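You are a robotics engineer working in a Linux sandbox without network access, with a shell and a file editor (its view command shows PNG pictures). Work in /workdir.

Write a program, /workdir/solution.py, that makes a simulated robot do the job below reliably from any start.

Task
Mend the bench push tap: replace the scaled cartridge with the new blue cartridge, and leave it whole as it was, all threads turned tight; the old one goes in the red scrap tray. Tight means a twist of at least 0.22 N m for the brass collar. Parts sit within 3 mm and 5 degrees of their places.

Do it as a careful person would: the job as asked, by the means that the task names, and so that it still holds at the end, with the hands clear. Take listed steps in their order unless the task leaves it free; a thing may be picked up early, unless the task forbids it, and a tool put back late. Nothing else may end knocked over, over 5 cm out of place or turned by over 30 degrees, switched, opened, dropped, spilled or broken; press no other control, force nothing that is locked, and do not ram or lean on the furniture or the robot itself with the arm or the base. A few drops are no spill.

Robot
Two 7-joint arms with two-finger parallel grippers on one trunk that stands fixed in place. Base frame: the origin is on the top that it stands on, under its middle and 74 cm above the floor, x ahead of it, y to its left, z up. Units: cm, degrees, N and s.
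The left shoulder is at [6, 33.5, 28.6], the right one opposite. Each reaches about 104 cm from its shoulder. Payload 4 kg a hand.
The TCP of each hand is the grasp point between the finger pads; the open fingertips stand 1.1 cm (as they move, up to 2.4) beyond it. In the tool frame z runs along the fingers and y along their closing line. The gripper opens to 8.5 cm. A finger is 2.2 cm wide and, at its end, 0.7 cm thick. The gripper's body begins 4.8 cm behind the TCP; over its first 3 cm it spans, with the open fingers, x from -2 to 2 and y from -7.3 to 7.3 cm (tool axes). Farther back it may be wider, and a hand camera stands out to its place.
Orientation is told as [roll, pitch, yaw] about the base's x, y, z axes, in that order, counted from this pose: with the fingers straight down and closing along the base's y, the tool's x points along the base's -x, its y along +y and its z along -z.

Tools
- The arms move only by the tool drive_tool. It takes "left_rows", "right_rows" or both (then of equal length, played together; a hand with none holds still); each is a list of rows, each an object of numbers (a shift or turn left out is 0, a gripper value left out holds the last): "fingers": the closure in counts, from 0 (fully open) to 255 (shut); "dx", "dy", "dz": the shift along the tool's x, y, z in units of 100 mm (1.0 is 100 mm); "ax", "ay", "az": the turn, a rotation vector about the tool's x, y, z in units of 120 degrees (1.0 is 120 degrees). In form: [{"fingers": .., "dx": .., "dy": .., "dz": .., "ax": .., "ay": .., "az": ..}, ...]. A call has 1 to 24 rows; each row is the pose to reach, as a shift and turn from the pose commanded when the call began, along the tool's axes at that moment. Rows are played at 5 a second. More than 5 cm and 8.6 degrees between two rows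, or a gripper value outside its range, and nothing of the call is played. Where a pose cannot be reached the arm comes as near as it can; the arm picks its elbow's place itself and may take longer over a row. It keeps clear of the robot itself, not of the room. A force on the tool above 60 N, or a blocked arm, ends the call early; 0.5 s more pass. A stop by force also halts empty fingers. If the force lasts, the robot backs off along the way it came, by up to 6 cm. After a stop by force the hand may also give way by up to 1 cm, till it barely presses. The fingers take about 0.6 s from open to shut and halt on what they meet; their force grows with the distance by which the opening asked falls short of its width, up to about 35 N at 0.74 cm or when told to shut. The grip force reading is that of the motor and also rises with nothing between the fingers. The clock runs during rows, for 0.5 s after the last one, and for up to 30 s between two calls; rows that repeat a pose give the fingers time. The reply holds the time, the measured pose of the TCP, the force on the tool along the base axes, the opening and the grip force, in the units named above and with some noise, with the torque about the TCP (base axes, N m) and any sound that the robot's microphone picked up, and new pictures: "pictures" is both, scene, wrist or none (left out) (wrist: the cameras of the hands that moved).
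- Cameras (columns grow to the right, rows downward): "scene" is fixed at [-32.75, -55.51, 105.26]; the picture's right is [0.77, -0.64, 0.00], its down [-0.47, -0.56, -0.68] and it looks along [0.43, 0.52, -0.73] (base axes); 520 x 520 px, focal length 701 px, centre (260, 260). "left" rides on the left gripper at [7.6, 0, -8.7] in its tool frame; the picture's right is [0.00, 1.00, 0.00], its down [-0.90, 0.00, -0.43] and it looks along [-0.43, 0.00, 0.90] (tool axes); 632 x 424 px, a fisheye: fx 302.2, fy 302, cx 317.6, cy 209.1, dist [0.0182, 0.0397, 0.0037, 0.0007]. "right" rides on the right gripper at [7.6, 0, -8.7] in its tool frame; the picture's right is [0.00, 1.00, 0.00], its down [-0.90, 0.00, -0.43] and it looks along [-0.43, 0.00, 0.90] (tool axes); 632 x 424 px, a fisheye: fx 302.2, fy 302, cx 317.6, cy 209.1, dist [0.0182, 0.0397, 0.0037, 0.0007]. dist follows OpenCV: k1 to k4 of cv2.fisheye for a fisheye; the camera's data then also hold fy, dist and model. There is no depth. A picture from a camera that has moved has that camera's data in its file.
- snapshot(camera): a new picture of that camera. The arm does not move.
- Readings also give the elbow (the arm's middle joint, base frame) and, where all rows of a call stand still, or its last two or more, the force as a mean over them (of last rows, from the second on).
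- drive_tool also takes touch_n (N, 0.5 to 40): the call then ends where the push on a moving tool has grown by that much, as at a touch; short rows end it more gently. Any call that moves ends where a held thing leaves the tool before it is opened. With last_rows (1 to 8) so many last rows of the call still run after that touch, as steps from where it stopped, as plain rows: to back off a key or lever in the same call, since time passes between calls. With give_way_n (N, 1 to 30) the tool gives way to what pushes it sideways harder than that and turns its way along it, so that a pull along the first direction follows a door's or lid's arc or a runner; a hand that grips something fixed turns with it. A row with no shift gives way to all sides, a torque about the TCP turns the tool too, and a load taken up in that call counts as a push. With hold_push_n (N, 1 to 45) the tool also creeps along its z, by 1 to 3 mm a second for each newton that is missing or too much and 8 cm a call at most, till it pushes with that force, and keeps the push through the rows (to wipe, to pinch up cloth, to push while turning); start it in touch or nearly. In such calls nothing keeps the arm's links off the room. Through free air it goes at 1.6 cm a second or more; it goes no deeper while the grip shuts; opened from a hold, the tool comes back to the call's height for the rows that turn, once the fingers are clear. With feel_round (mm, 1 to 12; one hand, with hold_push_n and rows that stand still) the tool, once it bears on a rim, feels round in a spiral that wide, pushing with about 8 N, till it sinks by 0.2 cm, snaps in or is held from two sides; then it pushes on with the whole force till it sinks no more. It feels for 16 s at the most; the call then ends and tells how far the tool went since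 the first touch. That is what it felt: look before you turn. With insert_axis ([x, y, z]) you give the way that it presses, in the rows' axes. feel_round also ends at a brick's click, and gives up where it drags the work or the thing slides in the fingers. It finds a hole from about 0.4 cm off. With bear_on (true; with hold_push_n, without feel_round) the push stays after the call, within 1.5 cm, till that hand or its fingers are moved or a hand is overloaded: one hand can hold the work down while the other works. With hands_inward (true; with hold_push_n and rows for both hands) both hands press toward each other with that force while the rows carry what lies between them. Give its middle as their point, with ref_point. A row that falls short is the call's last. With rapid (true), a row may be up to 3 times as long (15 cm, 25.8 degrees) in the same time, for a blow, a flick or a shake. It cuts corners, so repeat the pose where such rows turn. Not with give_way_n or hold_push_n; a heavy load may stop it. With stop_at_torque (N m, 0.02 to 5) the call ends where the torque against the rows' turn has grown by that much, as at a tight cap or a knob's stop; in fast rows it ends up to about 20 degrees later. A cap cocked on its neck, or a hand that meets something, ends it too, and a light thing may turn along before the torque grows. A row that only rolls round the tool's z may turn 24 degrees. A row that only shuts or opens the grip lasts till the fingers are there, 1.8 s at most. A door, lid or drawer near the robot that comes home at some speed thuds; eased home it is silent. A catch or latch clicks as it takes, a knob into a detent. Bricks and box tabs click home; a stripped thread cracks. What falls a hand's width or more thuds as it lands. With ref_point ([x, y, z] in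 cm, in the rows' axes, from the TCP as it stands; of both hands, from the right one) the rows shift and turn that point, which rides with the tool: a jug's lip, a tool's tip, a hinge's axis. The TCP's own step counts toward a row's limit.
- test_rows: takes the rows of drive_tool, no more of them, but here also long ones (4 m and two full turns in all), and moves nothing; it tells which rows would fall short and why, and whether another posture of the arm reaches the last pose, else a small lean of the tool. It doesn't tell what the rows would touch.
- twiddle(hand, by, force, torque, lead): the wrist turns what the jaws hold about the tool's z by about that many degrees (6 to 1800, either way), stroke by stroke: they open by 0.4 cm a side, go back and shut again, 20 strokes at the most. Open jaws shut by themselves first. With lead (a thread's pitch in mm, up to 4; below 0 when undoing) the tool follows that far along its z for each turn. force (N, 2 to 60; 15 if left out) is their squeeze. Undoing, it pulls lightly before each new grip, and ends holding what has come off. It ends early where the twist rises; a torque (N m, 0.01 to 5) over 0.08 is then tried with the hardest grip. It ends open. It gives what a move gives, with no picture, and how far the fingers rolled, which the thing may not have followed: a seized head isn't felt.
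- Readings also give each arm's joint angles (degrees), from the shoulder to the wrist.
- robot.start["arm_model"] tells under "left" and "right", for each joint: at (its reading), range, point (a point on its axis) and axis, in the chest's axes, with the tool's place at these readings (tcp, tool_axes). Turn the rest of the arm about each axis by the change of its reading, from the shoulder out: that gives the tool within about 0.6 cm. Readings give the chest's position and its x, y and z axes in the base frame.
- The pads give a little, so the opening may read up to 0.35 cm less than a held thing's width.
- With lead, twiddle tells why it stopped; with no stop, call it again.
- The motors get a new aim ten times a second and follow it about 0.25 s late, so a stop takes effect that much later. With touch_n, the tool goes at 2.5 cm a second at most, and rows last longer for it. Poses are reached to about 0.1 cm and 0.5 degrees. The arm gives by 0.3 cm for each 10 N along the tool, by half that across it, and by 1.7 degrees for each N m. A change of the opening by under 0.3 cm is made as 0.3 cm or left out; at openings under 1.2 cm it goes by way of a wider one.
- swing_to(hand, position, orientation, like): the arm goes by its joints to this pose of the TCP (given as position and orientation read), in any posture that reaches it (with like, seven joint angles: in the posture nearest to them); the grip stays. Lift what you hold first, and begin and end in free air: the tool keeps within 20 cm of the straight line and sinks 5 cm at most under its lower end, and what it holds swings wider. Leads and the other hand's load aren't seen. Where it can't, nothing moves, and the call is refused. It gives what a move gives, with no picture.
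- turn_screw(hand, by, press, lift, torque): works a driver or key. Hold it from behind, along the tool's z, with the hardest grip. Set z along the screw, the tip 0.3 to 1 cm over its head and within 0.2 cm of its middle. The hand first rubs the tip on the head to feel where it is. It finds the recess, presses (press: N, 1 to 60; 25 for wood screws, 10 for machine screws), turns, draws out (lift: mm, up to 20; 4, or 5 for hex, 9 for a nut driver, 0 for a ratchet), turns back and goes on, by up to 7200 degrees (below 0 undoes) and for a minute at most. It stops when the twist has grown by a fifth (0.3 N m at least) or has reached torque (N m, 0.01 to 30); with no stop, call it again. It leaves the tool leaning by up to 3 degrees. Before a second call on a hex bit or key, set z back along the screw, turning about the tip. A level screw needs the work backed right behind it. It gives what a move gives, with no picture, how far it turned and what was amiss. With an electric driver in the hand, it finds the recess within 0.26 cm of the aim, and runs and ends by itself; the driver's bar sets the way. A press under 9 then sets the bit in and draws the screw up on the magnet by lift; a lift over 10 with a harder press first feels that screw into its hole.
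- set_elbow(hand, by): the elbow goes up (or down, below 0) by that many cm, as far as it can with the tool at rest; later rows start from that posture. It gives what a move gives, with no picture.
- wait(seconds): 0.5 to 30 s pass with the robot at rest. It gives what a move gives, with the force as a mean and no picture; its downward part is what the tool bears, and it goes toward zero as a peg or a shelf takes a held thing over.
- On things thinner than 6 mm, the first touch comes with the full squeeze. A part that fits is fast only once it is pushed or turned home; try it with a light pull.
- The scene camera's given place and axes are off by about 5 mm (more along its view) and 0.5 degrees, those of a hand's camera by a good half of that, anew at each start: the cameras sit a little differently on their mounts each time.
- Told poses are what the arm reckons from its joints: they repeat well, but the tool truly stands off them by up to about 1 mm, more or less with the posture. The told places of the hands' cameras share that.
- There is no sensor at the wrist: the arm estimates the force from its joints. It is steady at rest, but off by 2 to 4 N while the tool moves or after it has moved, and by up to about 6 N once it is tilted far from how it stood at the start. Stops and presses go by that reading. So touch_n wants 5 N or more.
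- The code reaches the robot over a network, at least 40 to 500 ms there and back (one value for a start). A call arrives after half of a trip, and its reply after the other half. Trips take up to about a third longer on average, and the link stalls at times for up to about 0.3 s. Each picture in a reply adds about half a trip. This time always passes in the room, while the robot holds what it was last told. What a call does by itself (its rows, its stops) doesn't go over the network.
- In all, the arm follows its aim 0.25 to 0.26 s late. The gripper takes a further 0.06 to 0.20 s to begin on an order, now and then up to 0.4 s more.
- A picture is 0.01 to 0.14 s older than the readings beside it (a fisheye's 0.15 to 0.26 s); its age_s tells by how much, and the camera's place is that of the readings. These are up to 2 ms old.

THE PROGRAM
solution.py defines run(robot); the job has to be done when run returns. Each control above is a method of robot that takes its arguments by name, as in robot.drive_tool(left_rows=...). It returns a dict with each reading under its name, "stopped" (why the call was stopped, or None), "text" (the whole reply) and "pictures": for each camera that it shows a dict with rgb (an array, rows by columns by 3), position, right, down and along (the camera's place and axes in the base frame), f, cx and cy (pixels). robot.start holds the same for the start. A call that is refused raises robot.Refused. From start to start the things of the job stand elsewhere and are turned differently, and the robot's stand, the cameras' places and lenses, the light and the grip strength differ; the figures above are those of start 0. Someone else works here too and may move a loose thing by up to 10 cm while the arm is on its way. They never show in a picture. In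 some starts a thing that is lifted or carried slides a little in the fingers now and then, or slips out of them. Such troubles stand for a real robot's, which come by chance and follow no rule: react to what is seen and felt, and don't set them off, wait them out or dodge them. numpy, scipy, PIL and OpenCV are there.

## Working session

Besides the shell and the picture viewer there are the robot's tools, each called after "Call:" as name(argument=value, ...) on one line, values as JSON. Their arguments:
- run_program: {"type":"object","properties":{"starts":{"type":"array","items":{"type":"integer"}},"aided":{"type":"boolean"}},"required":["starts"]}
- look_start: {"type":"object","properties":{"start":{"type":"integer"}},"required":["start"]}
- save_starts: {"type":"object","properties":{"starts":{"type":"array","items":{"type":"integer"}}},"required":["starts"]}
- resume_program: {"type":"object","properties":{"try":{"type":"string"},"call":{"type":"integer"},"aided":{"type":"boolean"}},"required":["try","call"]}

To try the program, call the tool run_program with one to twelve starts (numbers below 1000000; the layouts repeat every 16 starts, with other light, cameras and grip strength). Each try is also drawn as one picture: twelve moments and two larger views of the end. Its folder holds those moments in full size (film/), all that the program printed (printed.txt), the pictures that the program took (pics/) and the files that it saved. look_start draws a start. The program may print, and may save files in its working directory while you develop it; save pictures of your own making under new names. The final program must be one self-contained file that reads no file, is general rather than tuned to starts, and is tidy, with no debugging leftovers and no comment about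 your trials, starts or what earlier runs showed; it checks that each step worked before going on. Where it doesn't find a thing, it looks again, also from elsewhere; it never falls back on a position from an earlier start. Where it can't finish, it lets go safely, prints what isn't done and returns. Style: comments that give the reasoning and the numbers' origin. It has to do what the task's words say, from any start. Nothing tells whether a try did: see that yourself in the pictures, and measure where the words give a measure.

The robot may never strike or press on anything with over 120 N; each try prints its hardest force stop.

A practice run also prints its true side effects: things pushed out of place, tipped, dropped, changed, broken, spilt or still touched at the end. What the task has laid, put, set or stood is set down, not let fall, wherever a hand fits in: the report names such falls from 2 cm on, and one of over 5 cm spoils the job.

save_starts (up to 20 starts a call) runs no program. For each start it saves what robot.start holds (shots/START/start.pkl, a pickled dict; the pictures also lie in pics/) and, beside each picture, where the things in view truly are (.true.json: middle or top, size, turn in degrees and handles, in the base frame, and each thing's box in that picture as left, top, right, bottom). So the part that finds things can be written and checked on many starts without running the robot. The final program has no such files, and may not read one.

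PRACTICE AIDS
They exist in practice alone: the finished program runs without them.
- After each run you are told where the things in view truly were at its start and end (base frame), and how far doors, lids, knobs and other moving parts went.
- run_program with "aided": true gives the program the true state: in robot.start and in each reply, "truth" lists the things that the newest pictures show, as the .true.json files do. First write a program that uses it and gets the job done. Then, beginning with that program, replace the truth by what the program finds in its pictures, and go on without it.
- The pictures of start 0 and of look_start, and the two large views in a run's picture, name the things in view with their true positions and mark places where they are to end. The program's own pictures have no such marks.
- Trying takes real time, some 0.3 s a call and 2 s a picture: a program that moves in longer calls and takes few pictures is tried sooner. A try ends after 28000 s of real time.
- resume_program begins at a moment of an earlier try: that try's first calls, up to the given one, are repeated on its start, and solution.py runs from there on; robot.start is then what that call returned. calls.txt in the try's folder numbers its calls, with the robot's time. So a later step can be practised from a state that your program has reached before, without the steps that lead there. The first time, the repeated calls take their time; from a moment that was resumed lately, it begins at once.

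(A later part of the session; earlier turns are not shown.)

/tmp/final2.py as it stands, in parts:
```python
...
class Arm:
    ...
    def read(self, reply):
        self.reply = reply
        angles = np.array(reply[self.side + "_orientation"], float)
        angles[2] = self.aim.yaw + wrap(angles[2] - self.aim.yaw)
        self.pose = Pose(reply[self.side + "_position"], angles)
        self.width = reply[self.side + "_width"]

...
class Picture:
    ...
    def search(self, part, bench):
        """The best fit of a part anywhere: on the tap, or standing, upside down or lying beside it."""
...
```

View /tmp/check038.png

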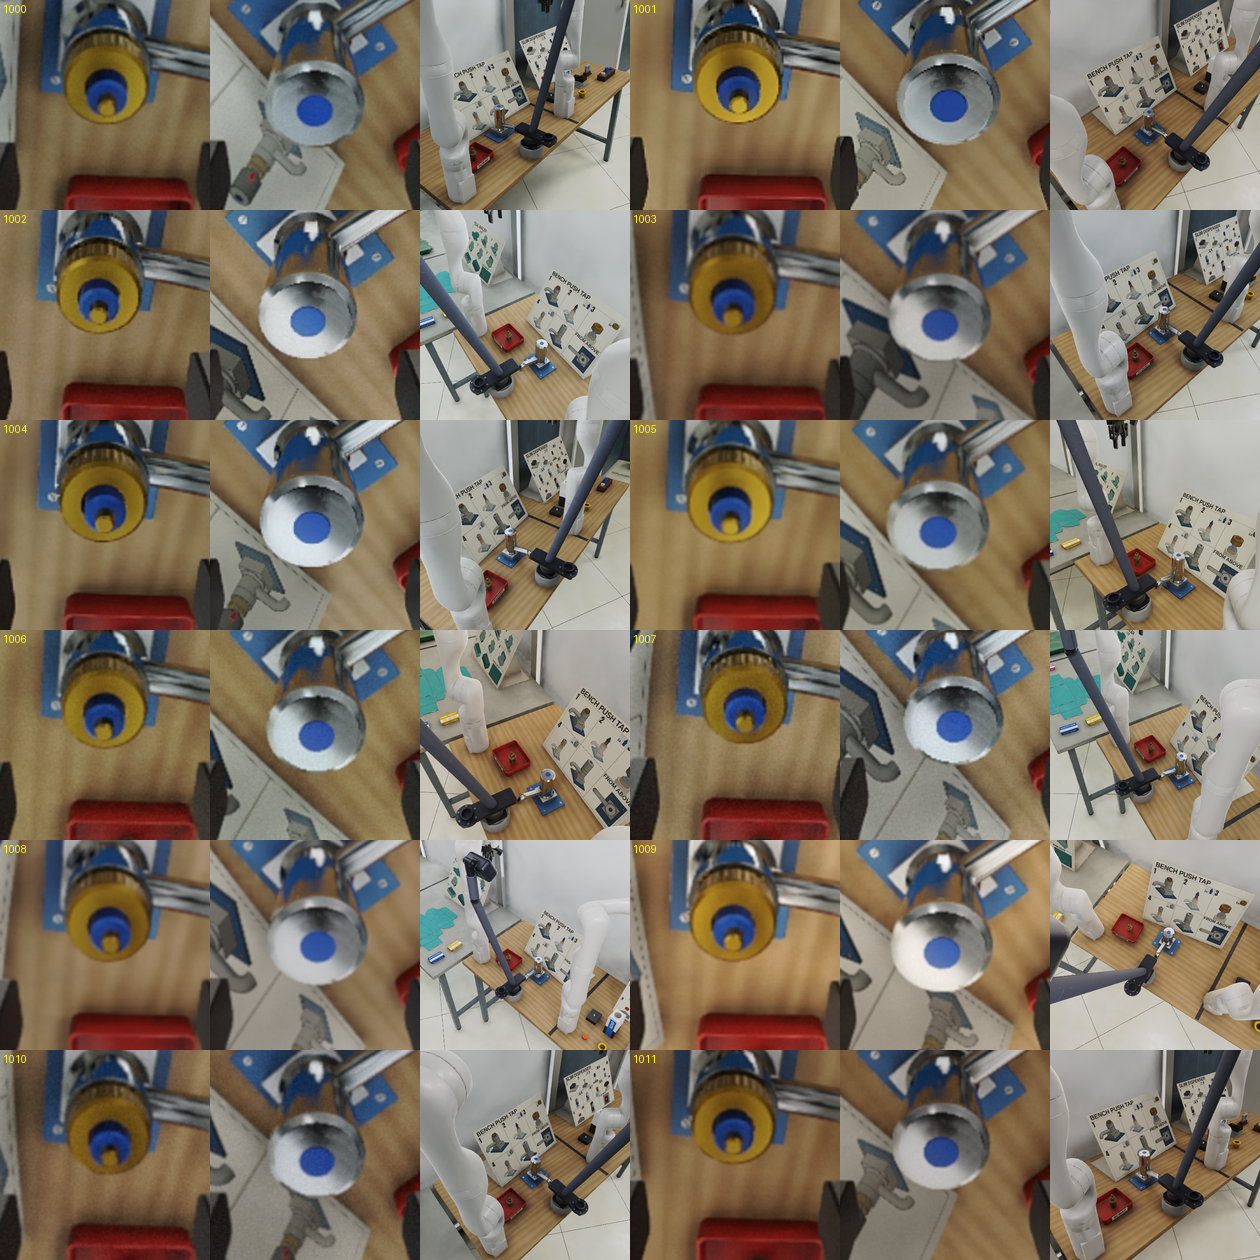

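```bash
cd /workdir && cat > dev/probe_twist.py <<'E'
import numpy as np
def run(robot):
    s = robot.start
    side = min(("left", "right"), key=lambda k: s[k + "_position"][2])
    tz = lambda r: r[side + "_ft_torque"][2]
    rows = side + "_rows"
    def turn(deg):
        n = max(int(abs(deg) / 3), 1)
        return robot.drive_tool(**{rows: [{"az": deg * k / n / 120} for k in range(1, n + 1)]})
    held = [tz(s)] + [tz(robot.wait(seconds=0.5)) for _ in range(3)]
    robot.drive_tool(**{rows: [{"fingers": 95}]})
    free = [tz(robot.wait(seconds=0.5)) for _ in range(3)]
    air = [tz(turn(3)) for _ in range(3)]
    print(side, "width", s[side + "_width"], "at end of stroke", np.round(held, 2), "opened", np.round(free, 2), "same turn in air", air)
    print("applied twist %.2f" % abs(np.mean(held[1:]) - np.mean(free)))
    back_air = [tz(turn(-3)) for _ in range(3)]
    robot.drive_tool(**{rows: [{"fingers": 255}]})
    undo = [tz(turn(-2)) for _ in range(12)]
    print("undoing in air", back_air, "undoing the collar", undo)
E
cp dev/probe_twist.py solution.py
```

```text
(no output)
```

Call:
resume_program(try="038_start1005", call=405)

```text
start 1005: the program ran to its end; ended at 713 s after 26 calls; force stops 0; side effects: pt collar is still touched; picture: runs/039_start1005/film.png
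truly, at the start (base frame, cm): blue cartridge middle [23.2, -8.2, 3.2], turned -98.0 degrees; chrome push cap middle [19.0, -1.0, 12.1], turned -90.0 degrees; scrap top [15.0, 19.0, 0.4], turned -87.0 degrees; push tap leaflet middle [37.8, 0.8, 13.3], turned -94.0 degrees
truly, at the end (base frame, cm): blue cartridge middle [19.0, -0.9, 10.6], turned -56.0 degrees; brass collar middle [19.0, -1.0, 10.7], turned -179.0 degrees; chrome push cap middle [16.9, -14.1, 2.6], turned -98.0 degrees; scaled cartridge middle [15.1, 19.2, 3.6], turned -48.0 degrees; scrap top [15.0, 19.0, 0.4], turned -87.0 degrees; push tap leaflet middle [37.8, 0.8, 13.3], turned -94.0 degrees; red scrap tray middle [15.0, 19.0, 1.6], turned -87.0 degrees; dispenser tank body middle [18.5, -51.0, 7.6], turned -90.0 degrees; dispenser leaflet middle [38.9, -66.0, 13.3], turned -90.0 degrees; tank hood middle [18.5, -40.5, 1.7], turned -86.0 degrees
left width 4.05 at end of stroke [0.3  0.22 0.23 0.22] opened [0.02 0.02 0.01] same turn in air [0.01, -0.1, 0.02]
applied twist 0.21
undoing in air [0.05, -0.08, 0.02] undoing the collar [-0.25, -0.26, -0.28, -0.39, -0.3, -0.28, -0.27, -0.26, -0.18, -0.12, -0.13, -0.14]
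```

```bash
cd /workdir && cp /tmp/final2.py solution.py && cat dev/trace.py && grep -a -n -B12 -A8 'turned.*True' runs/037_start256/log.txt | cut -c1-260 | tail -40; ls dev
```

```text
import pickle as _pickle, sys as _sys
_LOG = open('log.txt', 'w', buffering=1)
def _p(*a): print(*a, file=_LOG)
_SHOTS = [0]
def _truth(r):
    return {t['name'].split()[0]: (t['centre'], t['tilt']) for t in r.get('truth') or [] if t['name'] in ('brass collar', 'scaled cartridge', 'blue cartridge', 'chrome push cap')}
def TRACE(arm, what, more=None):
    r, h = arm.reply, arm.side
    extra = [l[:150] for l in r['text'].split('\n') if not l.startswith(('left_', 'right_', 'chest', 'clock', 'truth', 'pictures', 'right joints', 'left joints', 'stopped'))]
    _p(f"{r['clock']:6.1f} {h[0]} {what} {more or ''}", r[h + '_position'], np.round(arm.pose.angles, 1).tolist(), 'F', r[h + '_wrist_force'], 'Tz', r[h + '_ft_torque'][2], 'w', arm.width, 'g', r[h + '_grip_force'], 'j7', r[h + '_joint angles'][6], 'ez', r[h + '_elbow'][2], (r['stopped'] or '')[:70], extra or '')
def SAVE(arm, r):
    _SHOTS[0] += 1; tag = _sys._getframe(2).f_code.co_name
    _pickle.dump(dict(pic=r['pictures'][arm.side], at=arm.pose.at, angles=arm.pose.angles, side=arm.side, width=arm.width, tag=tag, held=arm.held and arm.held.name, truth=r.get('truth'), cal=arm.camera_error), open(f'v{_SHOTS[0]:03d}.pkl', 'wb'))
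    _p(f'   shot {_SHOTS[0]} {tag}', _truth(r))
def _f(x):
    if isinstance(x, tuple): return ' '.join(map(_f, x))
    if isinstance(x, Place): return f'<{np.round(x.foot, 2).tolist()} t{x.tilt:.0f} b{bearing_of(x.axis):.0f}>'
    if isinstance(x, (np.ndarray, float, np.floating)): return str(np.round(np.float64(x), 2).tolist())
    return str(x)
def NOTE(*a):
    _p('   note', _f(a))
291- 466.9 l fingers  [18.93, -1.01, 11.98] [-0.1, 0.0, 125.2] F [1.6, 2.7, 0.9] Tz -0.1 w 4.04 g 34.3 j7 19.1 ez 64.99  
292- 470.3 l play {'stop_at_torque': 0.45} [19.03, -1.09, 11.91] [-0.2, -0.5, -25.0] F [4.5, -0.1, 1.0] Tz 0.12 w 4.04 g 34.4 j7 105.2 ez 65.1  
293-   note turned 900.18 False
294- 471.8 l fingers 5.18 [19.02, -1.1, 11.91] [-0.3, -0.5, -25.2] F [-0.6, -0.6, 1.5] Tz 0.13 w 5.2 g 0.0 j7 105.4 ez 65.1  
295- 474.2 l play  [18.84, -1.15, 12.05] [0.2, 0.3, 125.4] F [0.1, 0.4, 1.0] Tz 0.0 w 5.2 g 0.1 j7 35.3 ez 60.5  
296- 476.1 l fingers  [18.95, -1.01, 11.97] [-0.1, 0.2, 125.4] F [3.9, 1.2, -0.2] Tz -0.03 w 4.04 g 34.6 j7 35.2 ez 60.5  
297- 478.7 l play {'stop_at_torque': 0.45} [19.0, -1.08, 11.91] [-0.3, -0.7, -24.9] F [2.5, 0.7, 1.6] Tz 0.0 w 4.04 g 35.0 j7 111.5 ez 66.1  
298-   note turned 1050.29 False
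299- 479.7 l fingers 5.18 [18.9, -1.02, 11.91] [-0.2, -0.2, -24.9] F [0.2, 1.1, 0.4] Tz -0.09 w 5.2 g 0.1 j7 112.0 ez 65.98  
300- 482.3 l play  [18.93, -1.07, 12.0] [0.0, 0.1, 125.4] F [1.0, 1.0, -0.1] Tz -0.03 w 5.2 g 0.1 j7 19.5 ez 64.89  
301- 483.3 l fingers  [18.97, -1.04, 12.01] [-0.1, 0.1, 125.4] F [3.8, 1.2, -0.7] Tz -0.08 w 4.04 g 34.8 j7 19.4 ez 64.89  
302- 486.2 l play {'stop_at_torque': 0.45} [18.96, -0.98, 11.98] [-0.1, 0.1, 94.1] F [1.0, 0.4, 1.4] Tz -0.16 w 4.04 g 34.6 j7 44.3 ez 65.89 stopped in row 8 (left hand): the torque grew by the amount asked; the 
303:   note turned 1081.41 True
304- 487.2 l fingers 5.18 [18.95, -0.98, 11.98] [-0.1, 0.1, 94.6] F [-0.2, -0.6, 0.8] Tz 0.06 w 5.16 g 0.1 j7 43.9 ez 65.9  
305- 488.2 l play  [18.88, -1.01, 12.08] [0.1, 0.2, 125.8] F [2.0, -0.8, 1.3] Tz -0.03 w 5.16 g 0.2 j7 20.4 ez 64.82  
306- 489.4 l fingers  [18.93, -0.98, 12.08] [0.0, 0.2, 125.7] F [1.0, -0.6, 0.9] Tz -0.03 w 4.04 g 34.7 j7 20.4 ez 64.81  
307- 492.0 l play  [18.99, -0.95, 12.04] [-0.1, -0.1, 96.3] F [4.3, 2.1, 0.8] Tz 0.41 w 4.04 g 34.9 j7 43.8 ez 65.71  
308- 493.0 l fingers 6.04 [18.83, -0.98, 12.04] [-0.1, -0.1, 95.7] F [-0.5, -0.5, 0.6] Tz 0.12 w 6.08 g 0.2 j7 44.0 ez 65.71  
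309- 494.2 l play  [18.81, -0.98, 19.51] [0.0, 0.0, 95.7] F [-1.1, -1.0, -0.3] Tz -0.08 w 6.08 g 0.0 j7 35.6 ez 68.1  
310-   shot 51 let_go {'blue': ([19.0, -1.0, 10.6], 0), 'brass': ([19.0, -1.0, 10.7], 0), 'chrome': ([5.1, -11.9, 2.6], 0), 'scaled': ([15.0, 18.0, 3.6], 0)}
311-   note left on tap brass collar 0.65 <[18.86, -0.97, 9.6] t0 b0>
awk.py
awk2.py
base.py
build.sh
calib0.py
cam.py
check.py
col.py
e1.py
e10.py
e2.py
e3.py
e4.py
e5.py
e6.py
e7.py
e8.py
e9.py
elb.py
inject.py
job_drop.py
job_stats.py
low.py
match0.py
mont.py
moved.py
off.py
off2.py
ov.py
plan.py
probe_twist.py
reach.py
res34.py
slides.py
slides2.py
slides3.py
slips.py
story.py
stub_eyes.py
sub.py
t1.py
t_cal.py
t_cal2.py
t_col.py
t_crop.py
t_fall.py
t_fp.py
t_fp2.py
t_fp3.py
t_fp4.py
t_fp5.py
t_fp6.py
t_over.py
t_parts.py
trace.py
vm.py
```

```bash
cd /workdir && python - <<'E'
import glob,re,numpy as np
out=[]
for f in sorted(glob.glob('runs/0[23]*/log.txt')):
    L=open(f,errors='replace').read().split('\n')
    for i,l in enumerate(L):
        if 'left on tap brass' in l and i>8 and 'note turned' in L[i-8]:
            g=lambda s,k:float(re.search(k+r' (-?[\d.]+)',s).group(1))
            try: out.append((f[5:-8],g(L[i-4],' g'),g(L[i-4],'Tz'),g(L[i-3],'Tz'),g(L[i-8],'turned')))
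            except Exception as e: pass
a=np.array([o[1:] for o in out])
print(len(a))
for lo,hi in ((0,26),(26,29),(29,32),(32,35),(35,38),(38,50)):
    m=(a[:,0]>=lo)&(a[:,0]<hi)
    if m.any(): print(lo,hi,m.sum(),'Tz end mean %.2f sd %.2f min %.2f; opened mean %.2f sd %.2f'%(a[m,1].mean(),a[m,1].std(),a[m,1].min(),a[m,2].mean(),a[m,2].std()),'turned',a[m,3].min(),a[m,3].max())
print(sorted(out,key=lambda o:o[1])[:6])
E
grep -l -i 'torque' dev/e*.py; head -c 1500 dev/e6.py
```

```text
55
0 26 4 Tz end mean 0.32 sd 0.17 min 0.06; opened mean -0.06 sd 0.08 turned 1078.35 1101.47
26 29 5 Tz end mean 0.30 sd 0.16 min 0.11; opened mean 0.01 sd 0.08 turned 1079.39 1101.43
29 32 15 Tz end mean 0.31 sd 0.18 min 0.00; opened mean 0.00 sd 0.10 turned 1073.47 1104.09
32 35 9 Tz end mean 0.43 sd 0.06 min 0.32; opened mean 0.07 sd 0.08 turned 1079.79 1099.74
35 38 6 Tz end mean 0.48 sd 0.12 min 0.31; opened mean -0.04 sd 0.03 turned 1079.69 1099.47
38 50 16 Tz end mean 0.36 sd 0.18 min -0.02; opened mean 0.01 sd 0.09 turned 1070.46 1098.63
[('022_start4', 24.4, 0.28, -0.03, 1101.47), ('027_start203', 24.5, 0.4, -0.05, 1096.76), ('024_start40', 24.8, 0.53, 0.04, 1079.38), ('032_start234', 25.7, 0.06, -0.18, 1078.35), ('027_start43', 26.4, 0.11, -0.12, 1084.26), ('032_start226', 26.9, 0.51, 0.11, 1079.39)]
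dev/e10.py
dev/e3.py
dev/e4.py
dev/e5.py
dev/e8.py
dev/e9.py
def run(robot):
    a = Arm(robot, 'right'); b = Arm(robot, 'left')
    a.move([19, -1, 18], down(60), step=1.5); a.show('up')
    a.move([19, -1, 18], down(0), astep=20); a.snap('collar_held')
    a.move([19, 9, 18], down(-30))
    a.move([21, 9.5, 5], down(-90));
    a.move([21, 9.5, 1.5], down(-90), step=0.5, touch_n=6); a.show('touch')
    a.grip(60); a.show('open'); a.snap('collar_down')
    a.move([21, 9.5, 10], down(-90)); a.snap('collar_down2')
    a.move([21, 9.5, 18], down(-90))
    a.move([19, -1, 18], down(0)); a.snap('old1')
    a.move([19, -1, 13.5], down(0)); a.snap('old2')
    a.grip(255); a.show('grip'); a.snap('old3')
    for j in range(8):
        a.drive([row([0, 0, -0.2])]*2); a.show('pull')
    tr(robot)
    a.move([19, -1, 22], down(0), step=1); a.show('up'); a.snap('old4'); tr(robot)
    # look at it from the left hand
    b.move([22, 22, 30], down(0))
    b.move([19, 14, 14], rot_of([-25, 0, 0]) @ Rot.from_euler('z', 0).as_matrix() if False else Rot.from_euler('z', -90, degrees=True).as_matrix() @ rot_of([0, -45, 0])); b.show('left'); b.snap('side1')
    for y in (-45, -90, -135):
        a.move([19, -1, 22], down(y), astep=20); b.take(a.r); b.snap('side%d' % -y)
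```

```bash
cd /workdir && cat > dev/probe_twist2.py <<'E'
import numpy as np
def run(robot):
    s = robot.start
    side = min(("left", "right"), key=lambda k: s[k + "_position"][2])
    tz = lambda r: r[side + "_ft_torque"][2]
    rows = side + "_rows"
    def collar(r):
        return [t.get('turn', t.get('yaw')) if ('turn' in t or 'yaw' in t) else t for t in r.get("truth") or [] if t["name"] == "brass collar"]
    def turn(deg):
        r = robot.drive_tool(**{rows: [{"az": deg / 120}]}, pictures="wrist")
        print("%+d yaw %.1f Tz %.2f w %.2f g %.0f" % (deg, r[side + "_orientation"][2], tz(r), r[side + "_width"], r[side + "_grip_force"]), collar(r), [l for l in r["text"].splitlines() if l.startswith("heard")] or "")
    print(side, s[side + "_orientation"], s[side + "_width"], s[side + "_grip_force"])
    for _ in range(4): turn(5)
    for _ in range(24): turn(2)
    for _ in range(22): turn(-2)
E
cp dev/probe_twist2.py solution.py
```

```text
(no output)
```

Call:
resume_program(try="038_start1005", call=400, aided=true)

```text
start 1005: the program ran to its end; ended at 725 s after 50 calls; force stops 0; side effects: pt collar is still touched; picture: runs/040_start1005/film.png
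truly, at the start (base frame, cm): blue cartridge middle [23.2, -8.2, 3.2], turned -98.0 degrees; chrome push cap middle [19.0, -1.0, 12.1], turned -90.0 degrees; scrap top [15.0, 19.0, 0.4], turned -87.0 degrees; push tap leaflet middle [37.8, 0.8, 13.3], turned -94.0 degrees
truly, at the end (base frame, cm): blue cartridge middle [19.0, -0.9, 10.6], turned -56.0 degrees; brass collar middle [19.0, -1.0, 10.7], turned -158.0 degrees; chrome push cap middle [16.9, -14.1, 2.6], turned -98.0 degrees; scaled cartridge middle [15.1, 19.2, 3.6], turned -48.0 degrees; scrap top [15.0, 19.0, 0.4], turned -87.0 degrees; push tap leaflet middle [37.8, 0.8, 13.3], turned -94.0 degrees; red scrap tray middle [15.0, 19.0, 1.6], turned -87.0 degrees; dispenser tank body middle [18.5, -51.0, 7.6], turned -90.0 degrees; dispenser leaflet middle [38.9, -66.0, 13.3], turned -90.0 degrees; tank hood middle [18.5, -40.5, 1.7], turned -86.0 degrees
left [0.1, -0.1, 125.5] 4.05 24.2
+5 yaw 120.8 Tz -0.03 w 4.05 g 24 [-180.0] 
+5 yaw 115.7 Tz 0.16 w 4.05 g 25 [175.0] 
+5 yaw 110.8 Tz 0.18 w 4.05 g 25 [170.0] 
+5 yaw 105.7 Tz 0.20 w 4.05 g 25 [165.0] 
+2 yaw 104.0 Tz 0.24 w 4.05 g 25 [163.0] 
+2 yaw 102.2 Tz 0.14 w 4.05 g 24 [161.0] 
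+2 yaw 100.1 Tz 0.17 w 4.05 g 24 [159.0] 
+2 yaw 98.3 Tz 0.17 w 4.05 g 25 [158.0] 
+2 yaw 96.3 Tz 0.28 w 4.05 g 25 [158.0] 
+2 yaw 93.9 Tz 0.36 w 4.05 g 25 [158.0] 
+2 yaw 91.8 Tz 0.40 w 4.05 g 25 [158.0] 
+2 yaw 89.8 Tz 0.30 w 4.00 g 24 [158.0] 
+2 yaw 87.6 Tz 0.06 w 4.00 g 23 [158.0] 
+2 yaw 85.7 Tz 0.09 w 3.96 g 23 [158.0] 
+2 yaw 83.6 Tz 0.01 w 3.91 g 22 [158.0] 
+2 yaw 82.3 Tz 0.46 w 3.91 g 22 [158.0] 
+2 yaw 80.4 Tz 0.51 w 3.96 g 22 [158.0] 
+2 yaw 78.3 Tz 0.34 w 4.00 g 24 [158.0] 
+2 yaw 76.4 Tz 0.38 w 4.00 g 24 [158.0] 
+2 yaw 74.4 Tz 0.56 w 4.05 g 24 [158.0] 
+2 yaw 72.4 Tz 0.36 w 4.05 g 25 [158.0] 
+2 yaw 70.0 Tz 0.49 w 4.05 g 24 [158.0] 
+2 yaw 68.1 Tz 0.46 w 4.05 g 25 [158.0] 
+2 yaw 65.9 Tz 0.31 w 4.05 g 25 [158.0] 
+2 yaw 64.0 Tz 0.37 w 4.05 g 25 [158.0] 
+2 yaw 62.0 Tz 0.32 w 4.05 g 24 [158.0] 
+2 yaw 60.0 Tz 0.16 w 4.00 g 24 [158.0] 
+2 yaw 57.7 Tz 0.07 w 4.00 g 24 [158.0] 
-2 yaw 58.8 Tz -0.36 w 4.00 g 23 [159.0] 
-2 yaw 60.7 Tz -0.36 w 4.00 g 24 [161.0] 
-2 yaw 62.9 Tz -0.37 w 4.00 g 23 [163.0] 
-2 yaw 64.8 Tz -0.33 w 4.00 g 23 [165.0] 
-2 yaw 66.9 Tz -0.38 w 4.00 g 24 [167.0] 
-2 yaw 68.9 Tz -0.32 w 4.00 g 23 [169.0] 
-2 yaw 71.0 Tz -0.30 w 4.00 g 23 [171.0] 
-2 yaw 73.0 Tz -0.24 w 4.00 g 24 [173.0] 
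-2 yaw 75.2 Tz -0.23 w 4.00 g 24 [175.0] 
-2 yaw 77.1 Tz -0.13 w 4.00 g 23 [177.0] 
-2 yaw 79.4 Tz -0.04 w 4.00 g 23 [180.0] 
-2 yaw 81.3 Tz -0.14 w 4.00 g 23 [-179.0] 
-2 yaw 83.5 Tz -0.23 w 4.00 g 23 [-176.0] 
-2 yaw 85.6 Tz -0.24 w 4.00 g 23 [-174.0] 
-2 yaw 87.6 Tz -0.06 w 4.00 g 24 [-172.0] 
-2 yaw 89.4 Tz -0.03 w 4.00 g 24 [-170.0] 
-2 yaw 91.5 Tz -0.07 w 4.00 g 24 [-168.0] 
-2 yaw 93.4 Tz -0.05 w 4.00 g 23 [-166.0] 
-2 yaw 95.5 Tz -0.02 w 4.00 g 23 [-164.0] 
-2 yaw 97.3 Tz -0.12 w 4.00 g 23 [-162.0] 
-2 yaw 99.4 Tz -0.16 w 4.00 g 23 [-160.0] 
-2 yaw 101.5 Tz 0.03 w 4.00 g 23 [-158.0]
```

```bash
cd /workdir && cat > dev/probe_twist3.py <<'E'
import numpy as np
def run(robot):
    s = robot.start
    side = min(("left", "right"), key=lambda k: s[k + "_position"][2])
    tz = lambda r: r[side + "_ft_torque"][2]
    rows = side + "_rows"
    def angle():
        return [t.get('turn', t.get('yaw')) for t in robot.snapshot(camera=side).get("truth") or [] if t["name"] == "brass collar"]
    def turn(deg):
        n = max(int(abs(deg) / 3), 1)
        return robot.drive_tool(**{rows: [{"az": deg * k / n / 120} for k in range(1, n + 1)]})
    left_at = angle()
    undo = [tz(turn(-2)) for _ in range(6)]
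    undone = angle()
    turn(54)
    stop = angle()
    robot.drive_tool(**{rows: [{"fingers": 95}]})
    air = [tz(turn(-2)) for _ in range(6)]
    print("grip", s[side + "_grip_force"], "left at", left_at, "undone to", undone, "hard stop", stop, "undo", undo, "air mean %.2f" % np.mean(air), "=> %.2f" % abs(np.mean(undo[1:5]) - np.mean(air)))
E
cp dev/probe_twist3.py solution.py
```

```text
(no output)
```

Call:
resume_program(try="038_start1011", call=307, aided=true)

```text
start 1011: the program ran to its end; ended at 486 s after 17 calls; force stops 0; side effects: none; picture: runs/041_start1011/film.png
truly, at the start (base frame, cm): blue cartridge middle [9.4, -8.1, 3.2], turned -117.0 degrees; chrome push cap middle [19.0, -1.0, 12.1], turned -90.0 degrees; scrap top [15.0, 19.0, 0.4], turned -87.0 degrees; push tap leaflet middle [37.5, -10.5, 13.3], turned -85.0 degrees
truly, at the end (base frame, cm): blue cartridge middle [19.0, -1.0, 10.6], turned -71.0 degrees; brass collar middle [19.0, -1.0, 10.7], turned -40.0 degrees; chrome push cap middle [19.0, -14.1, 2.6], turned -95.0 degrees; scaled cartridge middle [14.9, 18.0, 3.6], turned -58.0 degrees; scrap top [15.0, 19.0, 0.4], turned -87.0 degrees; push tap leaflet middle [37.5, -10.5, 13.3], turned -85.0 degrees; red scrap tray middle [15.0, 19.0, 1.6], turned -87.0 degrees; dispenser tank body middle [18.5, -51.0, 7.6], turned -90.0 degrees; dispenser leaflet middle [38.9, -66.0, 13.3], turned -90.0 degrees; tank hood middle [18.5, -40.5, 1.7], turned -86.0 degrees
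grip 34.6 left at [-40.0] undone to [-29.0] hard stop [-40.0] undo [-0.39, -0.47, -0.51, -0.45, -0.2, -0.21] air mean 0.06 => 0.47
```

Call:
resume_program(try="038_start1010", call=327, aided=true)

```text
start 1010: the program ran to its end; ended at 528 s after 17 calls; force stops 0; side effects: none; picture: runs/042_start1010/film.png
truly, at the start (base frame, cm): blue cartridge middle [7.8, 3.8, 3.2], turned -44.0 degrees; chrome push cap middle [19.0, -1.0, 12.1], turned -90.0 degrees; scrap top [15.0, 19.0, 0.4], turned -87.0 degrees; push tap leaflet middle [36.0, -4.8, 13.3], turned -86.0 degrees
truly, at the end (base frame, cm): blue cartridge middle [19.0, -0.9, 10.6], turned 27.0 degrees; brass collar middle [19.0, -1.0, 10.7], turned -55.0 degrees; chrome push cap middle [18.0, -14.0, 2.6], turned -96.0 degrees; scaled cartridge middle [15.1, 17.9, 3.6], turned -78.0 degrees; scrap top [15.0, 19.0, 0.4], turned -87.0 degrees; push tap leaflet middle [36.0, -4.8, 13.3], turned -86.0 degrees; red scrap tray middle [15.0, 19.0, 1.6], turned -87.0 degrees; dispenser tank body middle [18.5, -51.0, 7.6], turned -90.0 degrees; dispenser leaflet middle [38.9, -66.0, 13.3], turned -90.0 degrees; tank hood middle [18.5, -40.5, 1.7], turned -86.0 degrees
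grip 31.2 left at [-55.0] undone to [-51.0] hard stop [-55.0] undo [-0.39, -0.42, -0.42, -0.28, -0.29, -0.11] air mean -0.04 => 0.31
```

Call:
resume_program(try="038_start1009", call=309, aided=true)

```text
start 1009: the program ran to its end; ended at 521 s after 17 calls; force stops 0; side effects: none; picture: runs/043_start1009/film.png
truly, at the start (base frame, cm): blue cartridge middle [15.6, -22.9, 3.2], turned 138.0 degrees; chrome push cap middle [19.0, -1.0, 12.1], turned -90.0 degrees; scrap top [15.0, 19.0, 0.4], turned -87.0 degrees; push tap leaflet middle [36.4, -3.0, 13.3], turned -82.0 degrees; red scrap tray middle [15.0, 19.0, 1.6], turned -87.0 degrees
truly, at the end (base frame, cm): blue cartridge middle [19.0, -1.0, 10.6], turned 15.0 degrees; brass collar middle [19.0, -1.0, 10.7], turned -55.0 degrees; chrome push cap middle [18.9, -14.0, 2.6], turned -95.0 degrees; scaled cartridge middle [15.1, 18.0, 3.6], turned -77.0 degrees; scrap top [15.0, 19.0, 0.4], turned -87.0 degrees; push tap leaflet middle [36.4, -3.0, 13.3], turned -82.0 degrees; red scrap tray middle [15.0, 19.0, 1.6], turned -87.0 degrees; dispenser tank body middle [18.5, -51.0, 7.6], turned -90.0 degrees; dispenser leaflet middle [38.9, -66.0, 13.3], turned -90.0 degrees; tank hood middle [18.5, -40.5, 1.7], turned -86.0 degrees
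grip 35.6 left at [-55.0] undone to [-45.0] hard stop [-55.0] undo [-0.36, -0.28, -0.51, -0.34, -0.5, -0.32] air mean -0.12 => 0.29
```

Call:
resume_program(try="038_start1008", call=324, aided=true)

```text
start 1008: the program ran to its end; ended at 570 s after 17 calls; force stops 0; side effects: none; picture: runs/044_start1008/film.png
truly, at the start (base frame, cm): blue cartridge middle [13.8, -15.9, 3.2], turned -1.0 degrees; chrome push cap middle [19.0, -1.0, 12.1], turned -90.0 degrees; scrap top [15.0, 19.0, 0.4], turned -87.0 degrees; push tap leaflet middle [35.1, -3.4, 13.3], turned -96.0 degrees; red scrap tray middle [15.0, 19.0, 1.6], turned -87.0 degrees
truly, at the end (base frame, cm): blue cartridge middle [18.9, -1.0, 10.6], turned 11.0 degrees; brass collar middle [19.0, -1.0, 10.7], turned 95.0 degrees; chrome push cap middle [5.9, -13.0, 2.6], turned -110.0 degrees; scaled cartridge middle [15.0, 19.1, 3.6], turned -46.0 degrees; scrap top [15.0, 19.0, 0.4], turned -87.0 degrees; push tap leaflet middle [35.1, -3.4, 13.3], turned -96.0 degrees; red scrap tray middle [15.0, 19.0, 1.6], turned -87.0 degrees; dispenser tank body middle [18.5, -51.0, 7.6], turned -90.0 degrees; dispenser leaflet middle [38.9, -66.0, 13.3], turned -90.0 degrees; tank hood middle [18.5, -40.5, 1.7], turned -86.0 degrees
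grip 39.7 left at [94.0] undone to [105.0] hard stop [95.0] undo [-0.27, -0.28, -0.27, -0.31, -0.22, -0.18] air mean -0.13 => 0.14
```

```bash
cd /workdir && cat > dev/probe_twist4.py <<'E'
import numpy as np
def run(robot):
    s = robot.start
    side = min(("left", "right"), key=lambda k: s[k + "_position"][2])
    tz = lambda r: r[side + "_ft_torque"][2]
    rows = side + "_rows"
    def turn(deg):
        n = max(int(abs(deg) / 3), 1)
        return robot.drive_tool(**{rows: [{"az": deg * k / n / 120} for k in range(1, n + 1)]})
    def fingers(c):
        return robot.drive_tool(**{rows: [{"fingers": c}]})
    U, A, T, TA = [], [], [], []
    for k in range(6):
        U.append([tz(turn(-2)) for _ in range(4)])          # first pass: as the try left it
        fingers(95); turn(8)
        A.append([tz(turn(-2)) for _ in range(4)])
        fingers(255); turn(8)
        T.append([tz(turn(3)) for _ in range(10)])
        fingers(95); turn(-30)
        TA.append([tz(turn(3)) for _ in range(10)])
        turn(-30); fingers(255)
    U, A, T, TA = map(np.array, (U, A, T, TA))
    print("undo per pass", U.mean(1).round(2), "air", A.mean(1).round(2), "=> %.2f" % abs(U.mean() - A.mean()))
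    print("tightening peak per pass", T.max(1), "mean", T.mean(1).round(2), "air mean %.2f sd %.2f" % (TA.mean(), TA.std()))
E
cp dev/probe_twist4.py solution.py
```

```text
(no output)
```

Call:
resume_program(try="038_start1008", call=324, aided=true)

```text
start 1008: the program ran to its end; ended at 793 s after 216 calls; force stops 0; side effects: pt collar is still touched; picture: runs/045_start1008/film.png
truly, at the start (base frame, cm): blue cartridge middle [13.8, -15.9, 3.2], turned -1.0 degrees; chrome push cap middle [19.0, -1.0, 12.1], turned -90.0 degrees; scrap top [15.0, 19.0, 0.4], turned -87.0 degrees; push tap leaflet middle [35.1, -3.4, 13.3], turned -96.0 degrees; red scrap tray middle [15.0, 19.0, 1.6], turned -87.0 degrees
truly, at the end (base frame, cm): blue cartridge middle [18.9, -1.0, 10.6], turned 11.0 degrees; brass collar middle [19.0, -1.0, 10.7], turned 95.0 degrees; chrome push cap middle [5.9, -13.0, 2.6], turned -110.0 degrees; scaled cartridge middle [15.0, 19.1, 3.6], turned -46.0 degrees; scrap top [15.0, 19.0, 0.4], turned -87.0 degrees; push tap leaflet middle [35.1, -3.4, 13.3], turned -96.0 degrees; red scrap tray middle [15.0, 19.0, 1.6], turned -87.0 degrees; dispenser tank body middle [18.5, -51.0, 7.6], turned -90.0 degrees; dispenser leaflet middle [38.9, -66.0, 13.3], turned -90.0 degrees; tank hood middle [18.5, -40.5, 1.7], turned -86.0 degrees
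undo per pass [-0.29 -0.34 -0.31 -0.42 -0.34 -0.26] air [ 0.    0.06 -0.03 -0.1  -0.04 -0.02] => 0.30
tightening peak per pass [0.69 0.66 0.78 0.7  0.74 0.74] mean [0.37 0.38 0.47 0.37 0.38 0.38] air mean -0.00 sd 0.05
```

```bash
cd /workdir && cp /tmp/final2.py solution.py && md5sum solution.py runs/038_start1000/solution.py
```

```text
8f72c42fba1dd00052d1f9fdeb6d8cda  solution.py
8f72c42fba1dd00052d1f9fdeb6d8cda  runs/038_start1000/solution.py
```

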